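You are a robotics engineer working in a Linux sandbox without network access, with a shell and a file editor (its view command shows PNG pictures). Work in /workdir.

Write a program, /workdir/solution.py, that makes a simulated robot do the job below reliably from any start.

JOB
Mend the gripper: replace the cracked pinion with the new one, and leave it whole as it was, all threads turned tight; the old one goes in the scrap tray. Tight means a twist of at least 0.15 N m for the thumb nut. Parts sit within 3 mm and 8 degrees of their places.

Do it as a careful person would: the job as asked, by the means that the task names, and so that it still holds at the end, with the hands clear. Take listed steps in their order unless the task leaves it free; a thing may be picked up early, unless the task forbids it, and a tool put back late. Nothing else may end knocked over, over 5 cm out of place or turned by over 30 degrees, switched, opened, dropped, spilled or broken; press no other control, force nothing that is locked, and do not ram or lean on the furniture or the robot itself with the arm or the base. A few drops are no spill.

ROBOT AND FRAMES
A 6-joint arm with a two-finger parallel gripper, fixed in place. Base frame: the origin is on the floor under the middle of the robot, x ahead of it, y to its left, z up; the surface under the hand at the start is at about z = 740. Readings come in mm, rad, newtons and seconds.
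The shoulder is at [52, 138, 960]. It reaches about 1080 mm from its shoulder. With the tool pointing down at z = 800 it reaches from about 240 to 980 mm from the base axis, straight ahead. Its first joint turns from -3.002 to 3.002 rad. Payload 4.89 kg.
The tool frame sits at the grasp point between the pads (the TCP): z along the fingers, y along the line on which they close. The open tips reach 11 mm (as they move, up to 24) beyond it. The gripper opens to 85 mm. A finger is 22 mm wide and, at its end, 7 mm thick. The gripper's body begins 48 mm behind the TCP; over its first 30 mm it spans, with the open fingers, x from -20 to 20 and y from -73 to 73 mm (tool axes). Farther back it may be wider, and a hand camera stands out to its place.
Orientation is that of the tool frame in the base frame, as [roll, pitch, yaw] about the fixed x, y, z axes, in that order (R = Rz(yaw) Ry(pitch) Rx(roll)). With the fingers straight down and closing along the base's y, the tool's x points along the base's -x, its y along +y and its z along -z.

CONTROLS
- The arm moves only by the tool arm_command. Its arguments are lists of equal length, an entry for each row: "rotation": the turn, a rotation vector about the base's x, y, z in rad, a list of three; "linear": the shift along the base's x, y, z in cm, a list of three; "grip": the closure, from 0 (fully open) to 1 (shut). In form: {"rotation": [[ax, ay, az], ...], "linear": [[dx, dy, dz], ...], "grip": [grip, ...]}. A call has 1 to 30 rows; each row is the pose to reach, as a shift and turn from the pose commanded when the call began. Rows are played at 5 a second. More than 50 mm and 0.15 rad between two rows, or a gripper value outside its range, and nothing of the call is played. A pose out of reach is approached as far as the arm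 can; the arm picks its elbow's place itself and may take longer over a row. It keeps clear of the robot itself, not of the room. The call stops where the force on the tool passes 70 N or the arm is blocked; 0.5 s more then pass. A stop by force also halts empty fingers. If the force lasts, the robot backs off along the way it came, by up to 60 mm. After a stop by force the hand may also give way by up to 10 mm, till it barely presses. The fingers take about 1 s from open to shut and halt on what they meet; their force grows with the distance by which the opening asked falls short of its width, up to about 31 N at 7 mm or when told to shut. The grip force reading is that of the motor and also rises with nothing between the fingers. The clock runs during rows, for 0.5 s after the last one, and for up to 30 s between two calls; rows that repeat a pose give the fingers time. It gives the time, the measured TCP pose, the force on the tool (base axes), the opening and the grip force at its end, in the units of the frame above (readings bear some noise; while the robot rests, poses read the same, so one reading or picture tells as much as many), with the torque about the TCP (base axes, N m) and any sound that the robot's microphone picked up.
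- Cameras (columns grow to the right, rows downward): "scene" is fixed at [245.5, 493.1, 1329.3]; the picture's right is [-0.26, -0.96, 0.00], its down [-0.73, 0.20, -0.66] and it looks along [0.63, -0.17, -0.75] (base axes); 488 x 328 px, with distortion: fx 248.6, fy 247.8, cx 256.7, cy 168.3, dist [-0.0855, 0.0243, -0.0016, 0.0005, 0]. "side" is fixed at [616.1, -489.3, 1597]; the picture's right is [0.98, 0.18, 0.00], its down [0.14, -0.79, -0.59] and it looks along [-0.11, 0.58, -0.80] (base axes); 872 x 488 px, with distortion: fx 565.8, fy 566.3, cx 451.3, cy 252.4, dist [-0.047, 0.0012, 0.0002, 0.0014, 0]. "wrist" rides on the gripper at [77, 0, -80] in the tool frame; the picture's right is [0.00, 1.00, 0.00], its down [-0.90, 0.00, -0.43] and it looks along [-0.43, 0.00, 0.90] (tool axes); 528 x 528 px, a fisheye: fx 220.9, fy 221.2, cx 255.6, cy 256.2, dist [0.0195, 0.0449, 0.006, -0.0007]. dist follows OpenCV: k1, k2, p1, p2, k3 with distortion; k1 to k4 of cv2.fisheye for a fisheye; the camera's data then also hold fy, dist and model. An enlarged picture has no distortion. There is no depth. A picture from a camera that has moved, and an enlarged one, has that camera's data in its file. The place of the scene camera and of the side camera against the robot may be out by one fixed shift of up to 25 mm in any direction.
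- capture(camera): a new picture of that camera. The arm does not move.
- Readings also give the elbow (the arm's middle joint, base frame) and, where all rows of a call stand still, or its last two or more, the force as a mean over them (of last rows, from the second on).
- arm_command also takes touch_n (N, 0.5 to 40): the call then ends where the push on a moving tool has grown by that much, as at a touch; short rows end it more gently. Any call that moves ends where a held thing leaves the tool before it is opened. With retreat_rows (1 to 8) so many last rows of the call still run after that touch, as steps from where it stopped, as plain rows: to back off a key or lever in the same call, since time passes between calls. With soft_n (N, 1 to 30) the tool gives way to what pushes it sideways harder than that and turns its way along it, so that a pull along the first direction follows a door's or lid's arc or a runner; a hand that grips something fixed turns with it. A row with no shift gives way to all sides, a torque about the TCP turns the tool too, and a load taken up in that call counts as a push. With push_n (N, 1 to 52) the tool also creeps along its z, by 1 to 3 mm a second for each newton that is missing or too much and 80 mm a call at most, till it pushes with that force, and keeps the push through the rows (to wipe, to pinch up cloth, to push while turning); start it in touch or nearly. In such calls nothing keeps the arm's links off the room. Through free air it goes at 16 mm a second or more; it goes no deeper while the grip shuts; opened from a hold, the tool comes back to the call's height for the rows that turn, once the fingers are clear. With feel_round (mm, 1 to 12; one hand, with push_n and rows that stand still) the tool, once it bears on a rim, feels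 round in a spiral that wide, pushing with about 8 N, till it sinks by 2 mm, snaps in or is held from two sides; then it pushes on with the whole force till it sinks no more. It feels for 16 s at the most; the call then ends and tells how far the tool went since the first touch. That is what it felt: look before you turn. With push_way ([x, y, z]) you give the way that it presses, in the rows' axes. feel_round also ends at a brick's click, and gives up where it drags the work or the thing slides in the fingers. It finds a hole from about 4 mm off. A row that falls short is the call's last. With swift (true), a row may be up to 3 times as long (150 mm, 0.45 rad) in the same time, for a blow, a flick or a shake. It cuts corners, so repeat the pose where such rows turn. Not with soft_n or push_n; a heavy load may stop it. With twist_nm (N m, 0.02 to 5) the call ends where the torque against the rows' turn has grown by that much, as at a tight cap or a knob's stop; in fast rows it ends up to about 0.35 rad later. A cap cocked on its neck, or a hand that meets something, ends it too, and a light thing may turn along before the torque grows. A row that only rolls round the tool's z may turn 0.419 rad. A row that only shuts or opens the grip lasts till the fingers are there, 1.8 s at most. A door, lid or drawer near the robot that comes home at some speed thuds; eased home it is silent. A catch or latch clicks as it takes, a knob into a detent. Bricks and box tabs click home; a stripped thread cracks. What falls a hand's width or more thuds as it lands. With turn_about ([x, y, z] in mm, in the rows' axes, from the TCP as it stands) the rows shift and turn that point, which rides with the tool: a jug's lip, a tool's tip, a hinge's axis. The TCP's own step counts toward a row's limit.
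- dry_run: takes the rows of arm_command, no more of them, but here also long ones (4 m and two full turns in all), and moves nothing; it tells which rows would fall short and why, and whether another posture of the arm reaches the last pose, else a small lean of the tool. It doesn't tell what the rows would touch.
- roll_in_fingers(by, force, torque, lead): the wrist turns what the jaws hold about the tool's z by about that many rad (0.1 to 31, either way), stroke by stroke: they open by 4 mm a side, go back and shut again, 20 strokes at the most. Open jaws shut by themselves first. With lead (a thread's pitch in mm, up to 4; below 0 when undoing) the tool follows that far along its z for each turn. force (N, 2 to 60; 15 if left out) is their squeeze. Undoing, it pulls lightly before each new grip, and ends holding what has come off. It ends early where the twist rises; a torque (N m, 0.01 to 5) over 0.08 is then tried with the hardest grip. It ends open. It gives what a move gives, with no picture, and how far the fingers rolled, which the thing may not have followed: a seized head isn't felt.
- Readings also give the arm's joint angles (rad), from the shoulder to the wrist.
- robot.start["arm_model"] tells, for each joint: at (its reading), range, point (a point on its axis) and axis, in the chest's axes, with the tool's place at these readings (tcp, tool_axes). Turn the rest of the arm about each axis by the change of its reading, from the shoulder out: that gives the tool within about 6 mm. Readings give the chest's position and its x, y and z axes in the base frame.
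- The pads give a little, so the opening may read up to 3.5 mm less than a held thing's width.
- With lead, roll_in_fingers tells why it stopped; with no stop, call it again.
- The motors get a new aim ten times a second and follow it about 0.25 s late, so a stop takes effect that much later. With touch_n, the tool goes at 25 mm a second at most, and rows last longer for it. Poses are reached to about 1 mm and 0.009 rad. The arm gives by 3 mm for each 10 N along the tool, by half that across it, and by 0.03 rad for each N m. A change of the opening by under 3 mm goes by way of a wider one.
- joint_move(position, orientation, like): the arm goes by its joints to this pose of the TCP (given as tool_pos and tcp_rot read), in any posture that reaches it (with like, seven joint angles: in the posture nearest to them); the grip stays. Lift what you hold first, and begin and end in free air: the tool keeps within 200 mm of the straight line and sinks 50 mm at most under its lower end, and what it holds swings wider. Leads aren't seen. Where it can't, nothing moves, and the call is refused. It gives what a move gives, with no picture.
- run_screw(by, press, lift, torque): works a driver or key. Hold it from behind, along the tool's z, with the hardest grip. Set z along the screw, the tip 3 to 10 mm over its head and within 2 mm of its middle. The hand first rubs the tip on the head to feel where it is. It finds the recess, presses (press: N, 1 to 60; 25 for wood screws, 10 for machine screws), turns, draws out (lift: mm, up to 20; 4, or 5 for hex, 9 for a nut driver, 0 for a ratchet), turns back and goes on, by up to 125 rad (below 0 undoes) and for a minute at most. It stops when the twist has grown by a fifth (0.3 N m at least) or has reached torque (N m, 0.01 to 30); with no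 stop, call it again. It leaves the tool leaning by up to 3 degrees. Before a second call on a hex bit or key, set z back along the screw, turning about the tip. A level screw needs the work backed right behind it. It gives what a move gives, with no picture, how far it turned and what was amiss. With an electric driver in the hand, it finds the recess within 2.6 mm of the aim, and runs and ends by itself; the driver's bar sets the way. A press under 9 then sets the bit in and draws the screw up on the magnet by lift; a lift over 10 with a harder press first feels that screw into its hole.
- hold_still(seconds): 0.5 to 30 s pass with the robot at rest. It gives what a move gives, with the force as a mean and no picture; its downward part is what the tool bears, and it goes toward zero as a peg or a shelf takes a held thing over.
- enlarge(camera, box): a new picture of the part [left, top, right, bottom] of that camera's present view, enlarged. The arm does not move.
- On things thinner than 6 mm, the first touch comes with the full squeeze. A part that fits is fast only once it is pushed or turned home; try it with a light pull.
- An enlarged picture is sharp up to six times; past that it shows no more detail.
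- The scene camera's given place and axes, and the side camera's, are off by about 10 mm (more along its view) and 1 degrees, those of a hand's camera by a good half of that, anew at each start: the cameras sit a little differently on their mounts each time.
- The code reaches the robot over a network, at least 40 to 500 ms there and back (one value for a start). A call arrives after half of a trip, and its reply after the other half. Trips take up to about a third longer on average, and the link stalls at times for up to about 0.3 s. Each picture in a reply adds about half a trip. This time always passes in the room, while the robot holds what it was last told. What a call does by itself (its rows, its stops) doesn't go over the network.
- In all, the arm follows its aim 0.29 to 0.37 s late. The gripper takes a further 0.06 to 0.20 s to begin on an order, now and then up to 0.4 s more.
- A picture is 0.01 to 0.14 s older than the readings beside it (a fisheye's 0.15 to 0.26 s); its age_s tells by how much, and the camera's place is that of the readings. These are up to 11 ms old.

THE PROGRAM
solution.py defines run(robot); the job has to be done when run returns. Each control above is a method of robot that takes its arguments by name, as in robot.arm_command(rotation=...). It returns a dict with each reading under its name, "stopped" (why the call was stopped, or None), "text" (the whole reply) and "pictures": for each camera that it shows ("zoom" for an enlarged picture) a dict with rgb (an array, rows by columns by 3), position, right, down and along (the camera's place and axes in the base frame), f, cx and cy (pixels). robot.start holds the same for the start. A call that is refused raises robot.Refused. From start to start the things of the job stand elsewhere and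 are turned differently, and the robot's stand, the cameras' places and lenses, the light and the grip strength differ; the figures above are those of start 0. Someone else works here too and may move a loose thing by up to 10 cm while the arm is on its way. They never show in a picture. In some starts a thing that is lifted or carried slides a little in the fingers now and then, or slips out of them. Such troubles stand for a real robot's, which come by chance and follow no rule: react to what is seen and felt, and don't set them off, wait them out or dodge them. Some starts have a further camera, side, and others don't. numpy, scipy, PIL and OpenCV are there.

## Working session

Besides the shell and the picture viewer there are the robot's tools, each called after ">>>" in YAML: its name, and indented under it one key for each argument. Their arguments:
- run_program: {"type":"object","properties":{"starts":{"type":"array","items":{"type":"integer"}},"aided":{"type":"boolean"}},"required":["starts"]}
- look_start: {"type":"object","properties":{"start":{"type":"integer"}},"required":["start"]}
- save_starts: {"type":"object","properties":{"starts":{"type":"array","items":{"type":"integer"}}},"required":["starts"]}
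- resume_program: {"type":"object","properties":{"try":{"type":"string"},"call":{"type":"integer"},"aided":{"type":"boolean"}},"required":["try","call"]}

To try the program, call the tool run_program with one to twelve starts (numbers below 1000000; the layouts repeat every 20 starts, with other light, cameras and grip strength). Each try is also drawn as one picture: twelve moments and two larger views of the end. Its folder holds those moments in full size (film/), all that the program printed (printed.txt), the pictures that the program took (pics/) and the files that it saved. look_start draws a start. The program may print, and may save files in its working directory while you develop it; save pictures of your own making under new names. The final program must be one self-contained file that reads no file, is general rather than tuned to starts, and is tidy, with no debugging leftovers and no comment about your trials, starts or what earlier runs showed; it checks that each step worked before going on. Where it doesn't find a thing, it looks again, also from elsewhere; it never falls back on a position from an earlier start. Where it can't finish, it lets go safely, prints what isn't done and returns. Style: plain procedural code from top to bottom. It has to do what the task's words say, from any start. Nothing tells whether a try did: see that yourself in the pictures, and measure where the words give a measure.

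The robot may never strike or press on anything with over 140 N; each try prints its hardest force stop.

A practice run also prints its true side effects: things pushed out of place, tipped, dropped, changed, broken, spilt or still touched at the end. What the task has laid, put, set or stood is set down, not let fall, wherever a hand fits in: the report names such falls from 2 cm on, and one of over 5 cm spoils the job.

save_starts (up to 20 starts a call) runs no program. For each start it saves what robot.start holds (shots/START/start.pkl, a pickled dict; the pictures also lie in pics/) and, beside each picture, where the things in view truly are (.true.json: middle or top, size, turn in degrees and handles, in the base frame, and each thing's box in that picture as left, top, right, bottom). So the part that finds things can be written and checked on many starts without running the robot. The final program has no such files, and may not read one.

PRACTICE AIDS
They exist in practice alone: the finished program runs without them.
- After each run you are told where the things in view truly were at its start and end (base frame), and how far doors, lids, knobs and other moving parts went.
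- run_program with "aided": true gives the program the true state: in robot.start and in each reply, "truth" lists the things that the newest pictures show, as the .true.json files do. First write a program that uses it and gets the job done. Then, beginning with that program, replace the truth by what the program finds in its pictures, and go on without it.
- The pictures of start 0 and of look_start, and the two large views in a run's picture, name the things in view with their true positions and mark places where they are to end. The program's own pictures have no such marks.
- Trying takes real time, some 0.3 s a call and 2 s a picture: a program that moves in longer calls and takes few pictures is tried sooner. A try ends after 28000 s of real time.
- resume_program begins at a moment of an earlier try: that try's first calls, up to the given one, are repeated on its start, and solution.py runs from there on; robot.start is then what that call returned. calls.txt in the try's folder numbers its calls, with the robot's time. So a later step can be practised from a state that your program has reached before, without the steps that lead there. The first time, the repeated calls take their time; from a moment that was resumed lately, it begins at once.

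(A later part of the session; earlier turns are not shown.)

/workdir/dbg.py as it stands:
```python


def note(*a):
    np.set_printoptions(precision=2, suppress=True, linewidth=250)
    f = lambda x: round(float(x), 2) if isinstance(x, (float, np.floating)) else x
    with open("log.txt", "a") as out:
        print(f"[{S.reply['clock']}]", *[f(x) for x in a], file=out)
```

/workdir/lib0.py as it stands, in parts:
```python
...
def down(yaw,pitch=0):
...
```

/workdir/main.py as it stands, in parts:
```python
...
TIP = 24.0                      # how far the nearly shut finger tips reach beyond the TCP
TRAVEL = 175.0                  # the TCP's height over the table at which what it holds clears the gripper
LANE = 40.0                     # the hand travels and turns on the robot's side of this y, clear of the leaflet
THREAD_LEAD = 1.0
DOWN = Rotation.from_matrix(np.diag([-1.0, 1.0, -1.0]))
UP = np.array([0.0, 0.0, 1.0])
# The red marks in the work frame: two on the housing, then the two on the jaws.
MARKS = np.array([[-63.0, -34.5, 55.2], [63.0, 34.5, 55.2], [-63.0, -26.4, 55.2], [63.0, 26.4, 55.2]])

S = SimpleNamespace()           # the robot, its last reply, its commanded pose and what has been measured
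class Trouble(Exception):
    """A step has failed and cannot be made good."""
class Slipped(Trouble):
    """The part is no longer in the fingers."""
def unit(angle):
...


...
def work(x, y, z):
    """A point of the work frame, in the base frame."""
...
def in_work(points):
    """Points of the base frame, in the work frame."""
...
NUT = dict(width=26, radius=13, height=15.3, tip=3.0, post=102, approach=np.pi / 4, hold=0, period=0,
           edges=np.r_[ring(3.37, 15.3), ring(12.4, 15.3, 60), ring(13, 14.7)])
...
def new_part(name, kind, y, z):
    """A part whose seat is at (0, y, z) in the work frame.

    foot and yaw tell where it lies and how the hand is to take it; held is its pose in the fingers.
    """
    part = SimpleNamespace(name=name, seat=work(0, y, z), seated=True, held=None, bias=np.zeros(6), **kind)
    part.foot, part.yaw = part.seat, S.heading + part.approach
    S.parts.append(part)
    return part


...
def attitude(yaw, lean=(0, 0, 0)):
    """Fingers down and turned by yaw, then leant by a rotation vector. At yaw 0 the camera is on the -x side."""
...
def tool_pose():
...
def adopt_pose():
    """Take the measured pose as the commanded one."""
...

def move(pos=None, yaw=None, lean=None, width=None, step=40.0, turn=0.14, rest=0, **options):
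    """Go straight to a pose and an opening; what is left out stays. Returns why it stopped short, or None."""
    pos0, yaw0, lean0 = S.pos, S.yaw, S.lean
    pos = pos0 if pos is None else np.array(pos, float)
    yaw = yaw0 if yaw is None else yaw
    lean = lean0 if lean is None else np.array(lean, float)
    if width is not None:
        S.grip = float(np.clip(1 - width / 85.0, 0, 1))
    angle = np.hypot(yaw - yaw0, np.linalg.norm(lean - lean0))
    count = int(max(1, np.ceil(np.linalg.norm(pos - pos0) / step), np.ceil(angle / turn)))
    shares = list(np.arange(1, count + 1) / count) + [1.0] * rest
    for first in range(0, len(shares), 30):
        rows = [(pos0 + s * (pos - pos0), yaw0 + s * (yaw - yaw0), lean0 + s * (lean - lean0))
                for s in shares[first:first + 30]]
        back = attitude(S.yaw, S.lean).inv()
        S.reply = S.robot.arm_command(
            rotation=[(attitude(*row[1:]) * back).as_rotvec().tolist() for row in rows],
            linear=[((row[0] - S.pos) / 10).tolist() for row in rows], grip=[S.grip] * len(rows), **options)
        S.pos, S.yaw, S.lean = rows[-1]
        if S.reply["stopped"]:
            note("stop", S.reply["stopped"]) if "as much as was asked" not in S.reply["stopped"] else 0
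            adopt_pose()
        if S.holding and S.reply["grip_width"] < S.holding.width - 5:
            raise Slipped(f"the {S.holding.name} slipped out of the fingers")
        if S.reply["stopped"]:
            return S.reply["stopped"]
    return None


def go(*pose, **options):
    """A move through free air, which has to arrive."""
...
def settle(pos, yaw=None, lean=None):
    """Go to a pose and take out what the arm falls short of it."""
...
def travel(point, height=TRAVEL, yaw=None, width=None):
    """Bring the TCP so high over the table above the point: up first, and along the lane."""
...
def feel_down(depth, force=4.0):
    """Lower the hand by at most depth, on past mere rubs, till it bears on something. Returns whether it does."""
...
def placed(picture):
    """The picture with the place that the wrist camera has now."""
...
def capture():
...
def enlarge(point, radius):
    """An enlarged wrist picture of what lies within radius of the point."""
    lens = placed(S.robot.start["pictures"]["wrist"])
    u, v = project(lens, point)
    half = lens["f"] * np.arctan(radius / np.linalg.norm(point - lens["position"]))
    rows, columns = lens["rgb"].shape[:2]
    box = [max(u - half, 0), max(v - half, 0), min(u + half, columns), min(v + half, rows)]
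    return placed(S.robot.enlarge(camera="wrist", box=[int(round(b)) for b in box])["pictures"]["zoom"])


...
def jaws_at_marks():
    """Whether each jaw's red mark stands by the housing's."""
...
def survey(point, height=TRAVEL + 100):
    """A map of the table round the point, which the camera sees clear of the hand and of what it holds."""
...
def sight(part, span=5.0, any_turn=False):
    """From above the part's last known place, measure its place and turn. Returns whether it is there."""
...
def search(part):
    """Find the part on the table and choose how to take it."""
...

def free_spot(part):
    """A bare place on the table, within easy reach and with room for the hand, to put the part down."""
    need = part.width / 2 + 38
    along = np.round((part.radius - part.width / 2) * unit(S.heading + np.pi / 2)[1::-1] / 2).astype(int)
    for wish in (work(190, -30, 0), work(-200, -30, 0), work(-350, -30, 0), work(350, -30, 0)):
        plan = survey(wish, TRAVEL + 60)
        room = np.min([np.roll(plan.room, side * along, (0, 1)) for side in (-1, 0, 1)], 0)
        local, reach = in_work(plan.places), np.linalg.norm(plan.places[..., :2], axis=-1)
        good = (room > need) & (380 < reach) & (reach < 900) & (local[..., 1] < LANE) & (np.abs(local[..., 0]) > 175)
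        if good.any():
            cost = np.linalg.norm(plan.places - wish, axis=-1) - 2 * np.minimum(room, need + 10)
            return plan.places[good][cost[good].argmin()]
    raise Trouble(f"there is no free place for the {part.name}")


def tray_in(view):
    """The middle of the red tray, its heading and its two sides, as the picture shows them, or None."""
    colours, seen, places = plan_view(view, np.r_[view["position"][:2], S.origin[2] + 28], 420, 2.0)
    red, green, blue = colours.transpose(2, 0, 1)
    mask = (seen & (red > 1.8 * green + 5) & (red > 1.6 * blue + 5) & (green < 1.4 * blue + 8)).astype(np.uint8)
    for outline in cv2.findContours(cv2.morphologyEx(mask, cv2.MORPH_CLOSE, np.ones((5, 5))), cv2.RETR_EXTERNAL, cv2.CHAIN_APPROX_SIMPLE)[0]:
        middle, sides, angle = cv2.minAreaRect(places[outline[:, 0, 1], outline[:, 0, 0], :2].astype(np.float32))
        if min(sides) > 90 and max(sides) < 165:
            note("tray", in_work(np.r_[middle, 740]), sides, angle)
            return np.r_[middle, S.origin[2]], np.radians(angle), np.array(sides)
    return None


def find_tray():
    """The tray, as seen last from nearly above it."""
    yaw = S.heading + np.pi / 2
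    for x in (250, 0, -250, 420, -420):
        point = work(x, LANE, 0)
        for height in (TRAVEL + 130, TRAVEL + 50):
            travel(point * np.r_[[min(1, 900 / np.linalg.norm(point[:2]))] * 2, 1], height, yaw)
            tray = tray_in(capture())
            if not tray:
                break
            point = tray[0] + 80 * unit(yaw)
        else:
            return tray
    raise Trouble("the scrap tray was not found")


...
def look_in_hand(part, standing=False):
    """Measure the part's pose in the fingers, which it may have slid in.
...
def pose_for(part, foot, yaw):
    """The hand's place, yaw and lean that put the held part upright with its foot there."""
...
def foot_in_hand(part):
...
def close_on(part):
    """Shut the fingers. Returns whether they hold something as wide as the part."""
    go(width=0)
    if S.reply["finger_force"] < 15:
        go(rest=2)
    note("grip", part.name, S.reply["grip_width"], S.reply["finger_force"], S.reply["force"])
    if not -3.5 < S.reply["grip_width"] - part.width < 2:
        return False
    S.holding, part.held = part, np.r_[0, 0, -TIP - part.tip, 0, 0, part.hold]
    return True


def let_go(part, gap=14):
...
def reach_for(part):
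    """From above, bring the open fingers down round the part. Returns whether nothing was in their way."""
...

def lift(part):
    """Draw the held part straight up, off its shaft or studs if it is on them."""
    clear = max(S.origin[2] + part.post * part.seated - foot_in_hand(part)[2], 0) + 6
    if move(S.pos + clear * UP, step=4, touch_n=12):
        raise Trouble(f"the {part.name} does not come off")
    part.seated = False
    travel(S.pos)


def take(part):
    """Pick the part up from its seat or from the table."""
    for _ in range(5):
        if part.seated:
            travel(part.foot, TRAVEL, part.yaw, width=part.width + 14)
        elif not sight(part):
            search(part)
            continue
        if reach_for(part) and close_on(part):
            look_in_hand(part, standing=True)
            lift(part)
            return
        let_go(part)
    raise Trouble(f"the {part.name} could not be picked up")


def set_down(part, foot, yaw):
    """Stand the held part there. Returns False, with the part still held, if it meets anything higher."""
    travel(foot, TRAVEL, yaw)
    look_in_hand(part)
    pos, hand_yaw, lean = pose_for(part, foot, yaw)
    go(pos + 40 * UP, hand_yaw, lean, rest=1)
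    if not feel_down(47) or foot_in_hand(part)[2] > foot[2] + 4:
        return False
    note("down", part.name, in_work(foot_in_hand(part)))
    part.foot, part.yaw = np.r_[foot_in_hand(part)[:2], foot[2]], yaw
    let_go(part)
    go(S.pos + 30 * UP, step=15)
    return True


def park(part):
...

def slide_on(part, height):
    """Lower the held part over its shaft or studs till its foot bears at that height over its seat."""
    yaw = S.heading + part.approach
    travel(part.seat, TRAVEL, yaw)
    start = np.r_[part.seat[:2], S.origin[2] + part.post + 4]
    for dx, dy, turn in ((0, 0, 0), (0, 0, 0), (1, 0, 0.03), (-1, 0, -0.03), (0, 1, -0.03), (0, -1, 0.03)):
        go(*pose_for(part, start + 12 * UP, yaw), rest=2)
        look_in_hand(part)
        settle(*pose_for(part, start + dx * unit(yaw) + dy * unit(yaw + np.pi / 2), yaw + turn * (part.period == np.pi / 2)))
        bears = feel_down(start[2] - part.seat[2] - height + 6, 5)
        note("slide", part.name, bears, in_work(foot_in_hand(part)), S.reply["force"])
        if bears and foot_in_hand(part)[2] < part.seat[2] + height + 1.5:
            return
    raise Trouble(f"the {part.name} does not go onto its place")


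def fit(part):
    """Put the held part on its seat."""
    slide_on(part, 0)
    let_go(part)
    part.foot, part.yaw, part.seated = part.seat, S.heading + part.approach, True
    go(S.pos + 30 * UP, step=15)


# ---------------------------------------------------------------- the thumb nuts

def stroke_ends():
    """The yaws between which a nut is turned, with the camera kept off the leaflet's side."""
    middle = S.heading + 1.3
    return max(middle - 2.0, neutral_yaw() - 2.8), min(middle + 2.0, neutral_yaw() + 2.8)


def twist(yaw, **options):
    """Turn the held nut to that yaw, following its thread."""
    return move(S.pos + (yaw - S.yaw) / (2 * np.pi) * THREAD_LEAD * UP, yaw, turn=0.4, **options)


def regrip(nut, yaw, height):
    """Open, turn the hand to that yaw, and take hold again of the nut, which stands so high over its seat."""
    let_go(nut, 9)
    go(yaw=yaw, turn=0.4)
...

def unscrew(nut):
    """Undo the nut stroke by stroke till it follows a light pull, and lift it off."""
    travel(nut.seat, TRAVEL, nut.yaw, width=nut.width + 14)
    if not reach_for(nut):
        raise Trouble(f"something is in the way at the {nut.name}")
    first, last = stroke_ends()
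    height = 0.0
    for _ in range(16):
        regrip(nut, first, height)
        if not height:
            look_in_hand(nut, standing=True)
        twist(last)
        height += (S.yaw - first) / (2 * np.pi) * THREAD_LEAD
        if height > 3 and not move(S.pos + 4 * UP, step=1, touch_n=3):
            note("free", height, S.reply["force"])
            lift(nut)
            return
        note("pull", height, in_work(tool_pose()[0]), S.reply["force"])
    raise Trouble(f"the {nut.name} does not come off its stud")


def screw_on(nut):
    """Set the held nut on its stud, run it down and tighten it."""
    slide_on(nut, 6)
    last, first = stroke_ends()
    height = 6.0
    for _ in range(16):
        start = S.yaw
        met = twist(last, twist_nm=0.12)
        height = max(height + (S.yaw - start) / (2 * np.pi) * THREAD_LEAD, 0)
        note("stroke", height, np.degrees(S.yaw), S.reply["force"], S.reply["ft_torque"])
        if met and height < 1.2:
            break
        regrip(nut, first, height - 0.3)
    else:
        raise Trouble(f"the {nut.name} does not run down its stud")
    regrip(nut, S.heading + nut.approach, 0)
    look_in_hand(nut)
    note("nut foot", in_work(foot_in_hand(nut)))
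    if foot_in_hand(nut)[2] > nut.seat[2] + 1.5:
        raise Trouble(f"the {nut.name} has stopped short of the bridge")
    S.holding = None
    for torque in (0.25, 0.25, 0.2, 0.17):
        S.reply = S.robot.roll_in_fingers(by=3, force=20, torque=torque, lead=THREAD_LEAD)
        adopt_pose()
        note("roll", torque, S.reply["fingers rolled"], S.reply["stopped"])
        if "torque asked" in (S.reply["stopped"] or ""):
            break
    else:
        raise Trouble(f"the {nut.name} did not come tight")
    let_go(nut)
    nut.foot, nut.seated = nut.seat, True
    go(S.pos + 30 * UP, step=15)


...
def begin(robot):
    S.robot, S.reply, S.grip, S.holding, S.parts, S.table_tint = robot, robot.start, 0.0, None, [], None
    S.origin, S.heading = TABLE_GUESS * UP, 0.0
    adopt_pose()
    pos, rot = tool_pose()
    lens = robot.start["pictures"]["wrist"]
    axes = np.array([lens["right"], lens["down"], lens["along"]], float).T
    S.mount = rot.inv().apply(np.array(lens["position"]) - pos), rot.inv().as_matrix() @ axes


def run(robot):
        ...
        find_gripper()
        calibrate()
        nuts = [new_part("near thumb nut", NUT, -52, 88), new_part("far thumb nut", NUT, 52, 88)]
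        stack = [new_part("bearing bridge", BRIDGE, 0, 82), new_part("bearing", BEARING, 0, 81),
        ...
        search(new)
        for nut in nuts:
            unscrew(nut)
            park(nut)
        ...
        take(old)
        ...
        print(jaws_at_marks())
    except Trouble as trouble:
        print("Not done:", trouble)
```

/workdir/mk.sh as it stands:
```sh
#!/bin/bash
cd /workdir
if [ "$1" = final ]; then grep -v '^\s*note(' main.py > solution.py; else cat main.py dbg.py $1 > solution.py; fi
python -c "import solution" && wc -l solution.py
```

View /workdir/pics/m.png

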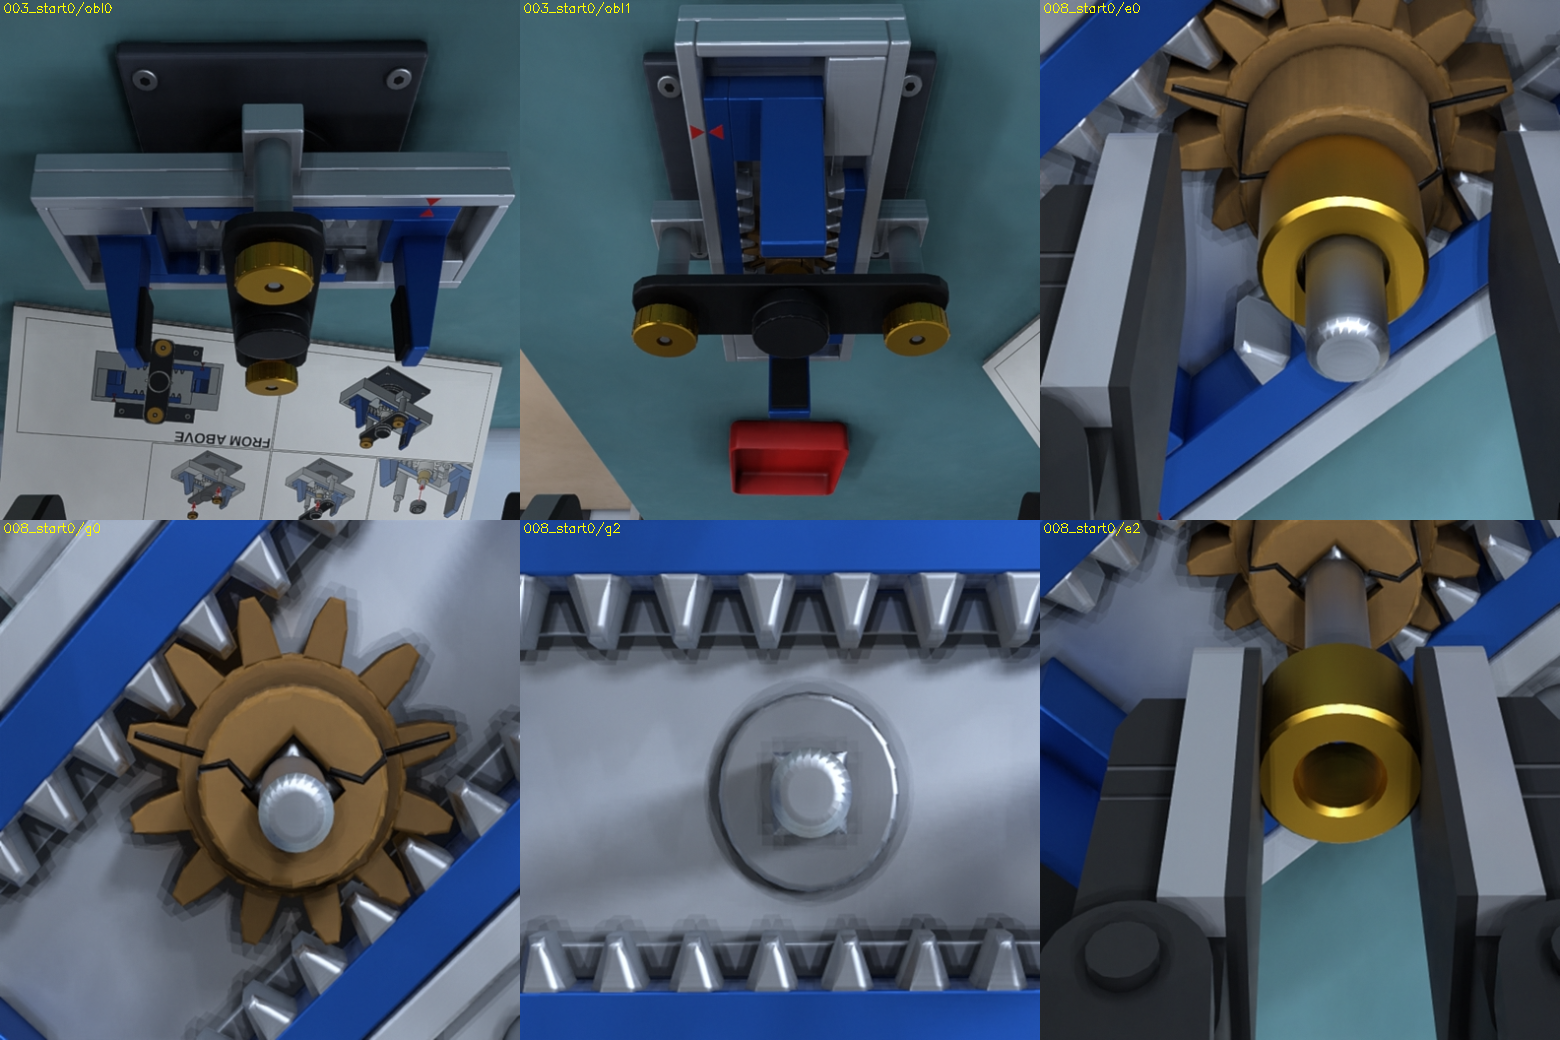

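```bash
cd /workdir
python - <<'E'
s=open('/workdir/main.py').read()
def rep(a,b):
    global s
    assert s.count(a)==1,(s.count(a),a)
    s=s.replace(a,b)
def between(a,b,new):
    global s
    i=s.index(a); j=s.index(b,i); s=s[:i]+new+s[j:]
rep("MARKS = np.array([[-63.0, -34.5, 55.2], [63.0, 34.5, 55.2], [-63.0, -26.4, 55.2], [63.0, 26.4, 55.2]])","MARKS = np.array([[-63.0, -34.35, 55.0], [63.0, 34.35, 55.0], [-63.0, -26.2, 55.0], [63.0, 26.2, 55.0]])")
rep("TRAVEL = 175.0                  # the TCP's height over the table at which what it holds clears the gripper\n",
"TRAVEL = 165.0                  # the TCP's height over the table when the hand goes empty\nLOW, HIGH = 40.0, 113.0         # the heights at which a carried part clears loose things, and the gripper\n")
between("def move(","def go(",'''def play(rows, **options):
    """Run through rows of (place, yaw, lean). Returns why the arm stopped short, or None."""
    for first in range(0, len(rows), 30):
        batch, back = rows[first:first + 30], attitude(S.yaw, S.lean).inv()
        S.reply = S.robot.arm_command(
            rotation=[(attitude(*row[1:]) * back).as_rotvec().tolist() for row in batch],
            linear=[((row[0] - S.pos) / 10).tolist() for row in batch], grip=[S.grip] * len(batch), **options)
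        S.pos, S.yaw, S.lean = batch[-1]
        if S.reply["stopped"]:
            note("stop", S.reply["stopped"], in_work(tool_pose()[0]), S.reply["grip_width"]) if "as much as was asked" not in S.reply["stopped"] else 0
            adopt_pose()
        if S.holding and S.reply["grip_width"] < S.holding.width - 5:
            raise Slipped(f"the {S.holding.name} slipped out of the fingers")
        if S.reply["stopped"]:
            return S.reply["stopped"]
    return None


def move(pos=None, yaw=None, lean=None, width=None, step=40.0, turn=0.14, rest=0, **options):
    """Go straight to a pose and an opening; what is left out stays. Returns why it stopped short, or None."""
    shift = np.zeros(3) if pos is None else pos - S.pos
    spin = 0.0 if yaw is None else yaw - S.yaw
    tilt = np.zeros(3) if lean is None else np.array(lean, float) - S.lean
    if width is not None:
        S.grip = float(np.clip(1 - width / 85.0, 0, 1))
    count = int(max(1, np.ceil(np.linalg.norm(shift) / step), np.ceil(np.hypot(spin, np.linalg.norm(tilt)) / turn)))
    shares = np.r_[np.arange(1, count + 1) / count, np.ones(rest)]
    return play([(S.pos + s * shift, S.yaw + s * spin, S.lean + s * tilt) for s in shares], **options)


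''')
rep('lens = placed(S.robot.start["pictures"]["wrist"])','lens = placed(S.lens)')
between("def free_spot(","def tray_in(",'''def free_spot(part, wish):
    """A bare place on the table near the wish, within easy reach and with room for the hand, to put the part down."""
    need = part.width / 2 + 38
    for x, y in (wish, (-wish[0], wish[1]), (-350, -30), (350, -30)):
        plan = survey(work(x, y, 0))
        along = np.round((part.radius - part.width / 2) * unit(S.heading + np.pi / 2)[1::-1] / plan.scale).astype(int)
        room = np.min([np.roll(plan.room, side * along, (0, 1)) for side in (-1, 0, 1)], 0)
        local, reach = in_work(plan.places), np.linalg.norm(plan.places[..., :2], axis=-1)
        good = (room > need) & (380 < reach) & (reach < 900) & (local[..., 1] < LANE) & (np.abs(local[..., 0]) > 175)
        if good.any():
            cost = np.linalg.norm(plan.places - work(x, y, 0), axis=-1) - 2 * np.minimum(room, need + 10)
            return plan.places[good][cost[good].argmin()]
    raise Trouble(f"there is no free place for the {part.name}")


''')
rep('''            return np.r_[middle, S.origin[2]], np.radians(angle), np.array(sides)''','''            return np.r_[middle, S.origin[2]], np.radians(angle + 90 * (sides[0] < sides[1]))''')
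rep('"""The middle of the red tray, its heading and its two sides, as the picture shows them, or None."""','"""The middle of the red tray and the heading of its long side, as the picture shows them, or None."""')
between("def lift(","def slide_on(",'''def lift(part):
    """Draw the held part straight up, off its shaft or studs if it is on them."""
    clear = max(S.origin[2] + part.post * part.seated - foot_in_hand(part)[2], 0) + 5
    if move(S.pos + clear * UP, step=4, touch_n=15):
        raise Trouble(f"the {part.name} does not come off")
    part.seated = False


def take(part):
    """Pick the part up from its seat or from the table."""
    for _ in range(5):
        if part.seated:
            travel(part.foot, TRAVEL, part.yaw, width=part.width + 14)
        elif not sight(part):
            search(part)
            continue
        if reach_for(part) and close_on(part):
            look_in_hand(part, standing=True)
            if part.seated and part.threaded:
                unscrew(part)
            lift(part)
            return
        let_go(part)
    raise Trouble(f"the {part.name} could not be picked up")


def way_out(part, place):
    """The corners of the way from the part's seat to a place, out between jaw and pillar and round the housing."""
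    (x, y), seat = place, in_work(part.seat)[:2]
    side, lane = np.copysign(1, x), 65 if seat[1] > 20 else -90
    corner = [(140 * side, lane)] if abs(x) > 140 or y * lane < 0 else []
    return [seat, (62 * side, lane)] + corner + [place]


def carry(part, foot, yaw, lean=(0, 0, 0)):
    """Bring the held part above foot, gently and no higher than need be."""
    start, end = in_work(foot_in_hand(part)), in_work(foot)
    corners = [start[:2], end[:2]]
    if np.linalg.norm((foot_in_hand(part) - part.seat)[:2]) < 10 < np.linalg.norm((foot - part.seat)[:2]):
        corners[1:] = way_out(part, end[:2])[1:]
    elif np.linalg.norm((foot - part.seat)[:2]) < 10 < np.linalg.norm((foot_in_hand(part) - part.seat)[:2]):
        corners = way_out(part, start[:2])[::-1]
    track = np.concatenate([np.linspace(a, b, int(np.linalg.norm(np.subtract(b, a)) / 4) + 2)
                            for a, b in zip(corners, corners[1:])])
    run = np.r_[0, np.cumsum(np.linalg.norm(np.diff(track, axis=0), axis=1))]
    gap = np.abs(track) - [0, part.radius - part.width / 2]
    near = ((np.linalg.norm(np.maximum(gap - [92, 38], 0), axis=1) < 38)
            | (np.linalg.norm(np.maximum(gap - [10, 62], 0), axis=1) < 50))
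    heights = (np.where(near, HIGH, LOW) - 1.5 * np.abs(run - run[:, None])).max(1)
    points = np.r_[[start], np.c_[track, heights]]
    length = np.r_[0, np.cumsum(np.linalg.norm(np.diff(points, axis=0), axis=1))]
    count = int(max(length[-1] / 10, abs(yaw - S.yaw) / 0.12, 8)) + 1
    rows = []
    for share in np.r_[np.arange(1, count + 1) / count, 1, 1]:
        point = work(*(np.interp(share * length[-1], length, axis) for axis in points.T))
        hand = S.yaw + share * (yaw - S.yaw), S.lean + share * (np.array(lean) - S.lean)
        rows.append((point - (attitude(*hand) * DOWN).apply(part.held[:3]), *hand))
    why = play(rows)
    if why:
        raise Trouble(f"the arm was stopped while it carried the {part.name}: {why}")


def lowest(part):
    """The height of the held part's foot, or of the finger tips where they stand out below it."""
    return min(foot_in_hand(part)[2], tool_pose()[0][2] - TIP)


def set_down(part, foot):
    """Stand the held part there. Returns False, with the part still held, if it meets anything higher."""
    yaw, reach = S.heading + np.pi / 2, np.linalg.norm(foot[:2])
    lean = np.clip((reach - 940) / 260, 0, 0.6) * np.cross(foot * [1, 1, 0] / reach, UP)
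    carry(part, foot, yaw, lean)
    look_in_hand(part)
    highest = foot[2] + 4 + part.radius * np.linalg.norm(lean)
    if not feel_down(foot_in_hand(part)[2] - foot[2] + 10) or lowest(part) > highest:
        go(S.pos + LOW * UP, step=10)
        return False
    note("down", part.name, in_work(foot_in_hand(part)))
    part.foot, part.yaw = np.r_[foot_in_hand(part)[:2], foot[2]], yaw
    let_go(part)
    go(S.pos + 30 * UP, step=15)
    return True


def park(part, wish):
    """Take the part off the gripper and stand it on the table."""
    spot = free_spot(part, wish)
    take(part)
    for _ in range(3):
        if set_down(part, spot):
            return
        spot = free_spot(part, wish)
    raise Trouble(f"the {part.name} could not be put down")


def spot_in_tray():
    """The place on the tray's floor that is as near its middle as the arm easily reaches."""
    middle, heading = find_tray()
    grid = np.array(list(itertools.product(np.linspace(-20, 20, 9), np.linspace(-10, 10, 5))))
    spots = middle + grid @ [unit(heading), unit(heading + np.pi / 2)] + 4 * UP
    return spots[np.argmin(np.linalg.norm(grid, axis=1) + 5 * np.maximum(np.linalg.norm(spots[:, :2], axis=1) - 940, 0))]


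def scrap(part):
    """Take the part off the gripper and stand it in the tray."""
    spot = spot_in_tray()
    take(part)
    for _ in range(3):
        if set_down(part, spot):
            return
        spot = spot_in_tray()
    raise Trouble(f"the {part.name} could not be put into the tray")


''')
between("def slide_on(","# ---------------------------------------------------------------- the thumb nuts",'''def slide_on(part, height):
    """Lower the held part over its shaft or studs till its foot bears at that height over its seat."""
    yaw = S.heading + part.approach
    carry(part, part.seat, yaw)
    start = np.r_[part.seat[:2], S.origin[2] + part.post + 4]
    for dx, dy, turn in ((0, 0, 0), (0, 0, 0), (1, 0, 0.03), (-1, 0, -0.03), (0, 1, -0.03), (0, -1, 0.03)):
        look_in_hand(part)
        settle(*pose_for(part, start + dx * unit(yaw) + dy * unit(yaw + np.pi / 2), yaw + turn * (part.period == np.pi / 2)))
        bears = feel_down(start[2] - part.seat[2] - height + 8, 5)
        note("slide", part.name, bears, in_work(foot_in_hand(part)), S.reply["force"])
        if bears and lowest(part) < part.seat[2] + height + 1.5:
            return
        go(*pose_for(part, start + 7 * UP, yaw), step=8, rest=2)
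    raise Trouble(f"the {part.name} does not go onto its place")


def fit(part):
    """Take the part from the table and put it on its seat."""
    take(part)
    if part.threaded:
        screw_on(part)
    else:
        slide_on(part, 0)
    let_go(part)
    part.foot, part.yaw, part.seated = part.seat, S.heading + part.approach, True
    go(S.pos + 30 * UP, step=15)


def persist(step, part, *more):
    """Do a step, and begin it again if the part slips out of the fingers."""
    for _ in range(4):
        try:
            return step(part, *more)
        except Slipped:
            S.holding, part.seated = None, False
            part.foot = np.r_[foot_in_hand(part)[:2], S.origin[2]]
            note("SLIP", part.name, in_work(foot_in_hand(part)), S.reply["text"].split("stopped")[-1])
            search(part)
    raise Trouble(f"the {part.name} slips out of the fingers again and again")


''')
between("def unscrew(","def screw_on(",'''def unscrew(nut):
    """Undo the held nut stroke by stroke till it follows a light pull."""
    first, last = stroke_ends()
    height = nut.foot[2] - nut.seat[2]
    for _ in range(16):
        start = S.yaw
        twist(last)
        height = min(height + (S.yaw - start) / (2 * np.pi) * THREAD_LEAD, THREAD_LENGTH)
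        if height > THREAD_LENGTH - 1:
            move(S.pos + 4 * UP, step=2, rest=4)
            note("pull", height, in_work(tool_pose()[0]), S.reply["mean force"])
            if S.reply["mean force"][2] > -3:
                return
            go(S.pos - 4 * UP)
        regrip(nut, first, height)
    raise Trouble(f"the {nut.name} does not come off its stud")


''')
rep("THREAD_LEAD = 1.0\n","THREAD_LEAD, THREAD_LENGTH = 1.0, 6.0\n")
rep("    slide_on(nut, 6)\n","    slide_on(nut, THREAD_LENGTH)\n")
rep("    height = 6.0\n","    height = THREAD_LENGTH\n")
rep('''        note("stroke", height, np.degrees(S.yaw), S.reply["force"], S.reply["ft_torque"])\n''','')
rep('''    note("grip", part.name, S.reply["grip_width"], S.reply["finger_force"], S.reply["force"])\n''','')
rep("for torque in (0.25, 0.25, 0.2, 0.17):","for torque in (0.25, 0.21, 0.18, 0.16):")
rep("roll_in_fingers(by=3,","roll_in_fingers(by=2,")
rep('''    let_go(nut)
    nut.foot, nut.seated = nut.seat, True
    go(S.pos + 30 * UP, step=15)
''','')
rep('''    lens = robot.start["pictures"]["wrist"]
    axes = np.array([lens["right"], lens["down"], lens["along"]], float).T
    S.mount = rot.inv().apply(np.array(lens["position"]) - pos), rot.inv().as_matrix() @ axes
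''','''    S.lens = robot.capture(camera="wrist")["pictures"]["wrist"]
    axes = np.array([S.lens["right"], S.lens["down"], S.lens["along"]], float).T
    S.mount = rot.inv().apply(np.array(S.lens["position"]) - pos), rot.inv().as_matrix() @ axes
''')
rep("held=None, bias=np.zeros(6), **kind)","held=None, bias=np.zeros(6),\n                           threaded=kind is NUT, **kind)")
between("        for nut in nuts:\n            unscrew","    except Trouble as",'''        for part, wish in zip(nuts + stack, ((240, -110), (190, 35), (-200, -70), (180, -40), (175, -115))):
            persist(park, part, wish)
        persist(scrap, old)
        persist(fit, new)
        print(jaws_at_marks())
        for part in stack[::-1] + nuts:
            persist(fit, part)
        print(jaws_at_marks())
''')
rep("    for x in (250, 0, -250, 420, -420):","    for x in (300, 0, -250, 420, -420):")
open('/workdir/main.py','w').write(s)
E
./mk.sh
```

```text
898 solution.py
```

>>> run_program:
  starts: [7,11,6,4,13,14]

```text
start 7: the program ran to its end; ended at 998 s after 604 calls; force stops 0; side effects: none; picture: runs/015_start7/film.png
truly, at the start (base frame, mm): gripper jaw middle [481.0, 227.0, 815.0], turned -45.0 degrees; gripper jaw middle [523.0, 212.0, 815.0], turned 135.0 degrees; new pinion middle [359.0, 393.0, 752.0], turned 44.0 degrees; bearing bridge middle [502.0, 219.0, 832.0], turned -45.0 degrees; thumb nut middle [465.0, 182.0, 835.0], turned -45.0 degrees; thumb nut middle [539.0, 256.0, 835.0], turned -45.0 degrees; cracked pinion middle [502.0, 219.0, 797.0], turned -45.0 degrees; scrap top [750.0, -28.0, 744.0], turned -48.0 degrees; scrap tray middle [750.0, -28.0, 755.0], turned -48.0 degrees
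truly, at the end (base frame, mm): gripper jaw middle [481.0, 227.0, 815.0], turned -45.0 degrees; gripper jaw middle [523.0, 212.0, 815.0], turned 135.0 degrees; new pinion middle [502.0, 219.0, 797.0], turned 46.0 degrees; bearing bridge middle [502.0, 220.0, 832.0], turned -45.0 degrees; thumb nut middle [465.0, 182.0, 835.0], turned -158.0 degrees; thumb nut middle [539.0, 256.0, 835.0], turned -163.0 degrees; cracked pinion middle [750.0, -29.0, 756.0], turned 0.0 degrees; scrap top [750.0, -28.0, 744.0], turned -48.0 degrees; leaflet middle [663.0, 427.0, 873.0], turned -40.0 degrees; scrap tray middle [750.0, -28.0, 755.0], turned -48.0 degrees
True
True

start 11: the program ran to its end; ended at 1031 s after 507 calls; force stops 0; side effects: gr nut1 on the floor; picture: runs/015_start11/film.png
truly, at the start (base frame, mm): gripper jaw middle [587.0, 262.0, 815.0], turned -45.0 degrees; gripper jaw middle [629.0, 247.0, 815.0], turned 135.0 degrees; new pinion middle [393.0, 393.0, 752.0], turned -33.0 degrees; bearing bridge middle [608.0, 254.0, 832.0], turned -45.0 degrees; thumb nut middle [571.0, 218.0, 835.0], turned -45.0 degrees; thumb nut middle [645.0, 291.0, 835.0], turned -45.0 degrees; cracked pinion middle [608.0, 254.0, 797.0], turned -45.0 degrees; scrap top [856.0, 7.0, 744.0], turned -48.0 degrees; scrap tray middle [856.0, 7.0, 755.0], turned -48.0 degrees
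truly, at the end (base frame, mm): gripper jaw middle [587.0, 262.0, 815.0], turned -45.0 degrees; gripper jaw middle [629.0, 247.0, 815.0], turned 135.0 degrees; new pinion middle [608.0, 254.0, 797.0], turned -45.0 degrees; bearing bridge middle [608.0, 254.0, 832.0], turned -45.0 degrees; thumb nut middle [571.0, 218.0, 835.0], turned -161.0 degrees; thumb nut middle [1336.0, -54.0, 7.0], turned 94.0 degrees; cracked pinion middle [856.0, 6.0, 756.0], turned 0.0 degrees; scrap top [856.0, 7.0, 744.0], turned -48.0 degrees; scrap tray middle [856.0, 7.0, 755.0], turned -48.0 degrees; leaflet middle [860.0, 371.0, 873.0], turned -30.0 degrees
True
Not done: the far thumb nut was not found

start 6: the program ran to its end; ended at 939 s after 543 calls; force stops 0; side effects: none; picture: runs/015_start6/film.png
truly, at the start (base frame, mm): gripper jaw middle [658.0, 120.0, 815.0], turned -45.0 degrees; gripper jaw middle [700.0, 106.0, 815.0], turned 135.0 degrees; new pinion middle [572.0, 357.0, 752.0], turned 92.0 degrees; bearing bridge middle [679.0, 113.0, 832.0], turned -45.0 degrees; thumb nut middle [642.0, 76.0, 835.0], turned -45.0 degrees; thumb nut middle [716.0, 150.0, 835.0], turned -45.0 degrees; cracked pinion middle [679.0, 113.0, 797.0], turned -45.0 degrees; scrap top [926.0, -135.0, 744.0], turned -48.0 degrees
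truly, at the end (base frame, mm): gripper jaw middle [658.0, 120.0, 815.0], turned -45.0 degrees; gripper jaw middle [700.0, 106.0, 815.0], turned 135.0 degrees; new pinion middle [679.0, 113.0, 797.0], turned 135.0 degrees; bearing bridge middle [678.0, 113.0, 832.0], turned -45.0 degrees; thumb nut middle [642.0, 76.0, 835.0], turned -14.0 degrees; thumb nut middle [701.0, 648.0, 753.0], turned -160.0 degrees; cracked pinion middle [927.0, -135.0, 756.0], turned 0.0 degrees; scrap top [926.0, -135.0, 744.0], turned -48.0 degrees; leaflet middle [934.0, 212.0, 873.0], turned -63.0 degrees; scrap tray middle [926.0, -135.0, 755.0], turned -48.0 degrees
True
Not done: the far thumb nut was not found

start 4: the program ran to its end; ended at 987 s after 551 calls; force stops 0; side effects: none; picture: runs/015_start4/film.png
truly, at the start (base frame, mm): gripper jaw middle [729.0, 191.0, 815.0], turned -45.0 degrees; gripper jaw middle [770.0, 177.0, 815.0], turned 135.0 degrees; new pinion middle [706.0, 378.0, 752.0], turned -166.0 degrees; bearing bridge middle [750.0, 184.0, 832.0], turned -45.0 degrees; thumb nut middle [713.0, 147.0, 835.0], turned -45.0 degrees; thumb nut middle [786.0, 221.0, 835.0], turned -45.0 degrees; cracked pinion middle [750.0, 184.0, 797.0], turned -45.0 degrees; scrap top [997.0, -64.0, 744.0], turned -48.0 degrees
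truly, at the end (base frame, mm): gripper jaw middle [729.0, 191.0, 815.0], turned -45.0 degrees; gripper jaw middle [770.0, 177.0, 815.0], turned 135.0 degrees; new pinion middle [749.0, 184.0, 797.0], turned -135.0 degrees; bearing bridge middle [749.0, 184.0, 832.0], turned -45.0 degrees; thumb nut middle [713.0, 147.0, 835.0], turned -161.0 degrees; thumb nut middle [786.0, 221.0, 835.0], turned -161.0 degrees; cracked pinion middle [970.0, -58.0, 756.0], turned -4.0 degrees; scrap top [997.0, -64.0, 744.0], turned -48.0 degrees; leaflet middle [1043.0, 416.0, 873.0], turned -55.0 degrees; scrap tray middle [997.0, -64.0, 755.0], turned -48.0 degrees
True
True

start 13: the program ran to its end; ended at 1305 s after 657 calls; force stops 0; side effects: none; picture: runs/015_start13/film.png
truly, at the start (base frame, mm): gripper jaw middle [552.0, 227.0, 815.0], turned -45.0 degrees; gripper jaw middle [594.0, 212.0, 815.0], turned 135.0 degrees; new pinion middle [477.0, 334.0, 752.0], turned -176.0 degrees; bearing bridge middle [573.0, 219.0, 832.0], turned -45.0 degrees; thumb nut middle [536.0, 182.0, 835.0], turned -45.0 degrees; thumb nut middle [610.0, 256.0, 835.0], turned -45.0 degrees; cracked pinion middle [573.0, 219.0, 797.0], turned -45.0 degrees; scrap top [820.0, -28.0, 744.0], turned -48.0 degrees
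truly, at the end (base frame, mm): gripper jaw middle [552.0, 227.0, 815.0], turned -45.0 degrees; gripper jaw middle [594.0, 212.0, 815.0], turned 135.0 degrees; new pinion middle [573.0, 220.0, 797.0], turned -135.0 degrees; bearing bridge middle [572.0, 219.0, 832.0], turned -45.0 degrees; thumb nut middle [536.0, 182.0, 835.0], turned -157.0 degrees; thumb nut middle [610.0, 256.0, 835.0], turned -169.0 degrees; cracked pinion middle [821.0, -29.0, 756.0], turned 0.0 degrees; scrap top [820.0, -28.0, 744.0], turned -48.0 degrees; leaflet middle [726.0, 438.0, 873.0], turned -30.0 degrees; scrap tray middle [820.0, -28.0, 755.0], turned -48.0 degrees
True
True

start 14: the program ran to its end; ended at 894 s after 542 calls; force stops 0; side effects: none; picture: runs/015_start14/film.png
truly, at the start (base frame, mm): gripper jaw middle [481.0, 156.0, 815.0], turned -45.0 degrees; gripper jaw middle [523.0, 141.0, 815.0], turned 135.0 degrees; new pinion middle [308.0, 147.0, 752.0], turned -93.0 degrees; bearing bridge middle [502.0, 148.0, 832.0], turned -45.0 degrees; thumb nut middle [465.0, 112.0, 835.0], turned -45.0 degrees; thumb nut middle [539.0, 185.0, 835.0], turned -45.0 degrees; cracked pinion middle [502.0, 148.0, 797.0], turned -45.0 degrees; scrap top [750.0, -99.0, 744.0], turned -48.0 degrees
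truly, at the end (base frame, mm): gripper jaw middle [481.0, 156.0, 815.0], turned -45.0 degrees; gripper jaw middle [523.0, 141.0, 815.0], turned 135.0 degrees; new pinion middle [502.0, 149.0, 797.0], turned 45.0 degrees; bearing bridge middle [502.0, 149.0, 832.0], turned -45.0 degrees; thumb nut middle [465.0, 112.0, 835.0], turned -161.0 degrees; thumb nut middle [539.0, 185.0, 835.0], turned -159.0 degrees; cracked pinion middle [750.0, -100.0, 756.0], turned 0.0 degrees; scrap top [750.0, -99.0, 744.0], turned -48.0 degrees; leaflet middle [715.0, 341.0, 873.0], turned -30.0 degrees; scrap tray middle [750.0, -99.0, 755.0], turned -48.0 degrees
True
True
```

```bash
cd /workdir; for s in 7 11 6 13 4 14; do echo == $s; grep -B3 -A7 SLIP runs/015_start$s/log.txt | cut -c1-230; done
```

```text
== 7
[344.1] down bearing bridge [-178.4   -92.68   -0.18]
[368.9] standing bearing [-0.23 -0.21  0.  ] 0.0 0.8 bias [ 0.51  0.   -0.64] foot [-0.2   0.23 81.  ]
[376.2] stop stopped in row 22: the held thing left the tool; the commanded pose is now the measured one [ 95.7  -88.53  73.55] 0.0
[376.2] SLIP bearing [ 95.68 -88.82  48.1 ]  in row 22: the held thing left the tool; the commanded pose is now the measured one
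[379.8] blobs [array([ 244.39, -111.83,   -0.  ]), array([ 70.01, -90.2 ,   0.  ]), array([192.68,  35.53,  -0.  ])]
[383.1] sight bearing [ 70.25 -90.01   0.  ] [0.51 0.47 0.   0.   0.   0.  ] 0.79
[393.0] sight bearing [ 69.78 -89.5    0.  ] [0.28 0.19 0.   0.   0.   0.  ] 0.8
[405.6] standing bearing [-0.07 -0.21  0.  ] 0.0 0.82 bias [ 0.54  0.   -0.68] foot [ 70.13 -88.7   -0.  ]
[413.5] in hand bearing [-0.16  0.01  0.1 ] 0.0 0.81 | [ 0.07  0.01 -0.11] [-0.35  0.  ] 0.81
[417.7] touch [181.16 -41.47  26.15] [-0.2, 0.8, 1.0]
[418.8] touch [180.81 -41.26  26.15] [0.0, 0.3, -0.7]
== 11
[969.1] sight far thumb nut [189.71  34.25   0.  ] [ 0.43 -0.06  0.    0.    0.    0.  ] 0.66
[984.8] standing far thumb nut [0.73 0.36 0.  ] 0.0 0.74 bias [ 0.52  0.   -0.67] foot [189.58  34.58  -0.  ]
[993.8] stop stopped in row 28: the held thing left the tool; the commanded pose is now the measured one [ 24.8   54.32 139.13] 0.0
[993.8] SLIP far thumb nut [ 25.04  55.   112.6 ]  in row 28: the held thing left the tool; the commanded pose is now the measured one
[998.4] blobs []
[1000.8] blobs []
[1005.7] blobs []
[1011.7] blobs []
[1018.7] blobs []
[1024.7] blobs []
[1030.7] blobs []
== 6
[300.9] pull 5.49 [ -0.19  51.89 120.78] [-1.98, 2.06, -6.17]
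[313.7] pull 6.0 [  0.23  52.32 124.38] [-0.04, -0.06, -0.42]
[317.7] stop stopped in row 9: the held thing left the tool; the commanded pose is now the measured one [ 61.61  64.6  141.58] 0.2
[317.7] SLIP far thumb nut [ 61.68  64.47 114.58]  in row 9: the held thing left the tool; the commanded pose is now the measured one
[322.5] blobs [array([ 245.73, -114.8 ,   -0.  ]), array([-256.02,   98.8 ,   -0.  ])]
[328.0] sight far thumb nut [ 241.73 -112.13   -0.  ] [2.06 2.57 0.   0.   0.   0.  ] 0.67
[339.7] sight far thumb nut [ 239.16 -110.08   -0.  ] [0.4  0.03 0.   0.   0.   0.  ] 0.63
[354.0] standing far thumb nut [-0.06  0.35  0.  ] 0.0 0.73 bias [ 0.45 -0.   -0.69] foot [ 239.5  -109.84    0.  ]
[361.1] in hand far thumb nut [ 0.16 -0.02 -0.23] 0.0 0.78 | [ 0.2  -0.02 -0.26] [-0.06  0.  ] 0.78
[365.4] touch [190.51  33.93  27.58] [0.4, 0.2, 0.1]
[366.6] touch [190.44  33.72  27.58] [-0.9, -1.3, 0.6]
== 13
[342.8] pull 5.49 [  0.13  52.08 121.89] [-2.12, 0.99, -6.7]
[357.9] pull 6.0 [ -0.08  52.15 124.39] [0.04, -0.09, -0.4]
[363.1] stop stopped in row 13: the held thing left the tool; the commanded pose is now the measured one [ 94.46  65.33 140.39] 0.0
[363.1] SLIP far thumb nut [ 94.41  65.35 113.39]  in row 13: the held thing left the tool; the commanded pose is now the measured one
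[368.1] blobs [array([ 244.86, -116.77,   -0.  ]), array([149.98,  63.58,  -0.  ])]
[375.2] sight far thumb nut [148.93  62.29  -0.  ] [-0.24  1.44  0.    0.    0.    0.  ] 0.64
[391.7] sight far thumb nut [147.49  62.05  -0.  ] [-0.27 -0.14  0.    0.    0.    0.  ] 0.66
[408.4] standing far thumb nut [0.86 0.09 0.  ] 0.0 0.77 bias [ 0.66  0.   -0.95] foot [147.64  61.57   0.  ]
[415.3] in hand far thumb nut [ 0.1   0.08 -0.18] 0.0 0.76 | [ 0.28  0.08 -0.32] [-0.3  0. ] 0.76
[420.3] touch [212.39  22.42  26.79] [0.4, -0.9, 0.5]
[421.9] touch [212.39  22.42  26.79] [-0.4, -0.4, 0.4]
--
[632.5] sight new pinion [-148.96   13.75   -0.  ] [0.15 0.01 0.   0.   0.   0.79] 0.53
[650.0] standing new pinion [0.12 0.1  0.  ] 45.61 0.39 bias [ 0.92  0.   -1.34] foot [-148.76   13.14   -0.  ]
[656.2] stop stopped in row 14: the held thing left the tool; the commanded pose is now the measured one [-143.12  -64.73   77.49] 0.0
[656.2] SLIP new pinion [-143.03  -64.34   40.4 ]  in row 14: the held thing left the tool; the commanded pose is now the measured one
[661.9] blobs [array([-220.21,  -81.91,    0.  ]), array([-149.76,  -11.03,   -0.  ])]
[666.2] sight new pinion [-149.29  -12.02   -0.  ] [0.65 0.89 0.   0.   0.   1.  ] 0.56
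[672.4] sight new pinion [-150.18  -11.37   -0.  ] [0.07 0.44 0.   0.   0.   0.79] 0.55
[689.7] standing new pinion [-0.53 -0.21  0.  ] 44.79 0.49 bias [ 0.2   0.   -0.32] foot [-150.29  -11.35   -0.  ]
[698.1] stop stopped in row 24: the held thing left the tool; the commanded pose is now the measured one [-69.59 -88.95 125.79] 0.1
[698.1] SLIP new pinion [-70.03 -89.4   88.4 ]  in row 24: the held thing left the tool; the commanded pose is now the measured one
[703.1] blobs [array([ 249.46, -114.4 ,   -0.  ]), array([221.61,  25.69,  -0.  ]), array([-87.34, -82.09,  -0.  ])]
[707.6] sight new pinion [-86.57 -81.54  -0.  ] [0.5  0.83 0.   0.   0.   1.37] 0.56
[713.5] sight new pinion [-87.4  -81.04  -0.  ] [0.11 0.37 0.   0.   0.   0.79] 0.56
[729.2] standing new pinion [-0.37 -0.08  0.  ] 44.82 0.52 bias [ 0.97  0.   -1.41] foot [-86.56 -81.44   0.  ]
[738.8] in hand new pinion [ 0.31  0.25 -0.63] 45.26 0.51 | [ 0.18  0.23 -0.94] [ 1.18 45.19] 0.52
[750.0] touch [  0.74   0.53 104.19] [-0.8, -0.8, -0.2]
[752.3] touch [ 0.17  0.54 92.09] [0.0, 0.0, -0.2]
== 4
== 14
```

```bash
cd /workdir && grep "in hand" runs/015_start*/log.txt | sed 's/runs.015_//; s/.log.txt//' | awk -F'[][]' '{split($4,a," "); if (a[1]^2+a[3]^2>1.3^2) print}' | cut -c1-150; grep -H calibration runs/015*/log.txt | sed 's/.*start\([0-9]*\).*ERR /\1 /'; grep -H roll runs/015*/log.txt | cut -c1-70;  grep -H "slide" runs/015*/log.txt | cut -c10-110 | awk '{print}' | grep -c .
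```

```text
start11:[403.9] in hand bearing bridge [-0.86  0.05  1.01] -0.14 0.69 | [-0.78  0.1   0.59] [ 0.35 -0.1 ] 0.7
start11:[793.1] in hand near thumb nut [ 0.03 -0.02 -2.6 ] 0.0 0.79 | [ 0.22 -0.04 -2.74] [-0.28  0.  ] 0.8
start13:[867.9] in hand bearing [ 5.54  0.39 -7.  ] 0.0 0.63 | [ 0.12 -0.05 -0.74] [6.61 0.  ] 0.81
start13:[1147.8] in hand far thumb nut [-2.21 -0.03  0.27] 0.0 0.76 | [-1.55  0.04 -0.33] [-0.95  0.  ] 0.76
start14:[441.4] in hand cracked pinion [-0.93  0.06  0.93] 44.39 0.52 | [-0.9   0.06  0.97] [-0.15 44.38] 0.52
start14:[713.6] in hand near thumb nut [-1.28 -0.04 -0.57] 0.0 0.76 | [-1.12 -0.04 -0.7 ] [-0.18  0.  ] 0.76
start4:[484.4] in hand cracked pinion [-0.98  0.12  0.93] 45.29 0.55 | [-0.83  0.11  0.96] [-0.46 45.27] 0.55
start4:[527.4] in hand new pinion [ 0.9   0.11 -0.97] 45.03 0.52 | [ 0.77  0.12 -1.14] [ 0.84 45.14] 0.53
start6:[404.2] in hand bearing bridge [-1.78 -0.24 -0.77] -0.14 0.63 | [-2.22 -0.1   0.04] [ 0.8  -0.06] 0.66
start6:[533.6] in hand cracked pinion [-0.89  0.08  1.16] 44.96 0.55 | [-0.37  0.05 -0.77] [ 2.88 44.89] 0.57
start7:[168.8] in hand near thumb nut [-0.91 -0.29  1.13] 0.0 0.78 | [-0.64 -0.29  0.96] [-0.42  0.  ] 0.79
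start7:[301.7] in hand far thumb nut [-1.37 -0.26 -0.67] 0.0 0.79 | [-1.53 -0.25 -0.54] [0.18 0.  ] 0.79
start7:[595.5] in hand spacer bush [-3.61  0.22  3.87] 0.0 0.64 | [0.25 0.06 0.59] [-5.15  0.  ] 0.73
start7:[604.3] in hand spacer bush [-2.75  0.15  2.26] 0.0 0.72 | [-0.92  0.07  0.69] [-2.41  0.  ] 0.75
start7:[819.1] in hand near thumb nut [-1.07 -0.24  1.37] 0.0 0.77 | [-0.31 -0.27  0.79] [-0.98  0.  ] 0.78
11 [ 0.01 -0.13] 0.07 -0.01
13 [-0.09  0.03] 0.01 0.03
14 [ 0.17 -0.06] 0.16 -0.07
4 [-0.08  0.16] 0.04 -0.08
6 [-0.1   0.01] 0.02 0.02
7 [-0.08 -0.04] 0.25 -0.03
runs/015_start11/log.txt:[944.9] roll 0.25 2.01 None
runs/015_start11/log.txt:[958.4] roll 0.21 0.0 the twist at the wrist 
runs/015_start13/log.txt:[1116.1] roll 0.25 0.14 the twist at the wris
runs/015_start13/log.txt:[1296.0] roll 0.25 1.13 the twist at the wris
runs/015_start14/log.txt:[733.2] roll 0.25 2.01 None
runs/015_start14/log.txt:[746.6] roll 0.21 0.3 the twist at the wrist 
runs/015_start14/log.txt:[887.3] roll 0.25 0.77 the twist at the wrist
runs/015_start4/log.txt:[819.3] roll 0.25 0.14 the twist at the wrist 
runs/015_start4/log.txt:[979.9] roll 0.25 0.12 the twist at the wrist 
runs/015_start6/log.txt:[902.2] roll 0.25 0.16 the twist at the wrist 
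runs/015_start7/log.txt:[834.2] roll 0.25 0.63 the twist at the wrist 
runs/015_start7/log.txt:[990.9] roll 0.25 1.22 the twist at the wrist 
40
```

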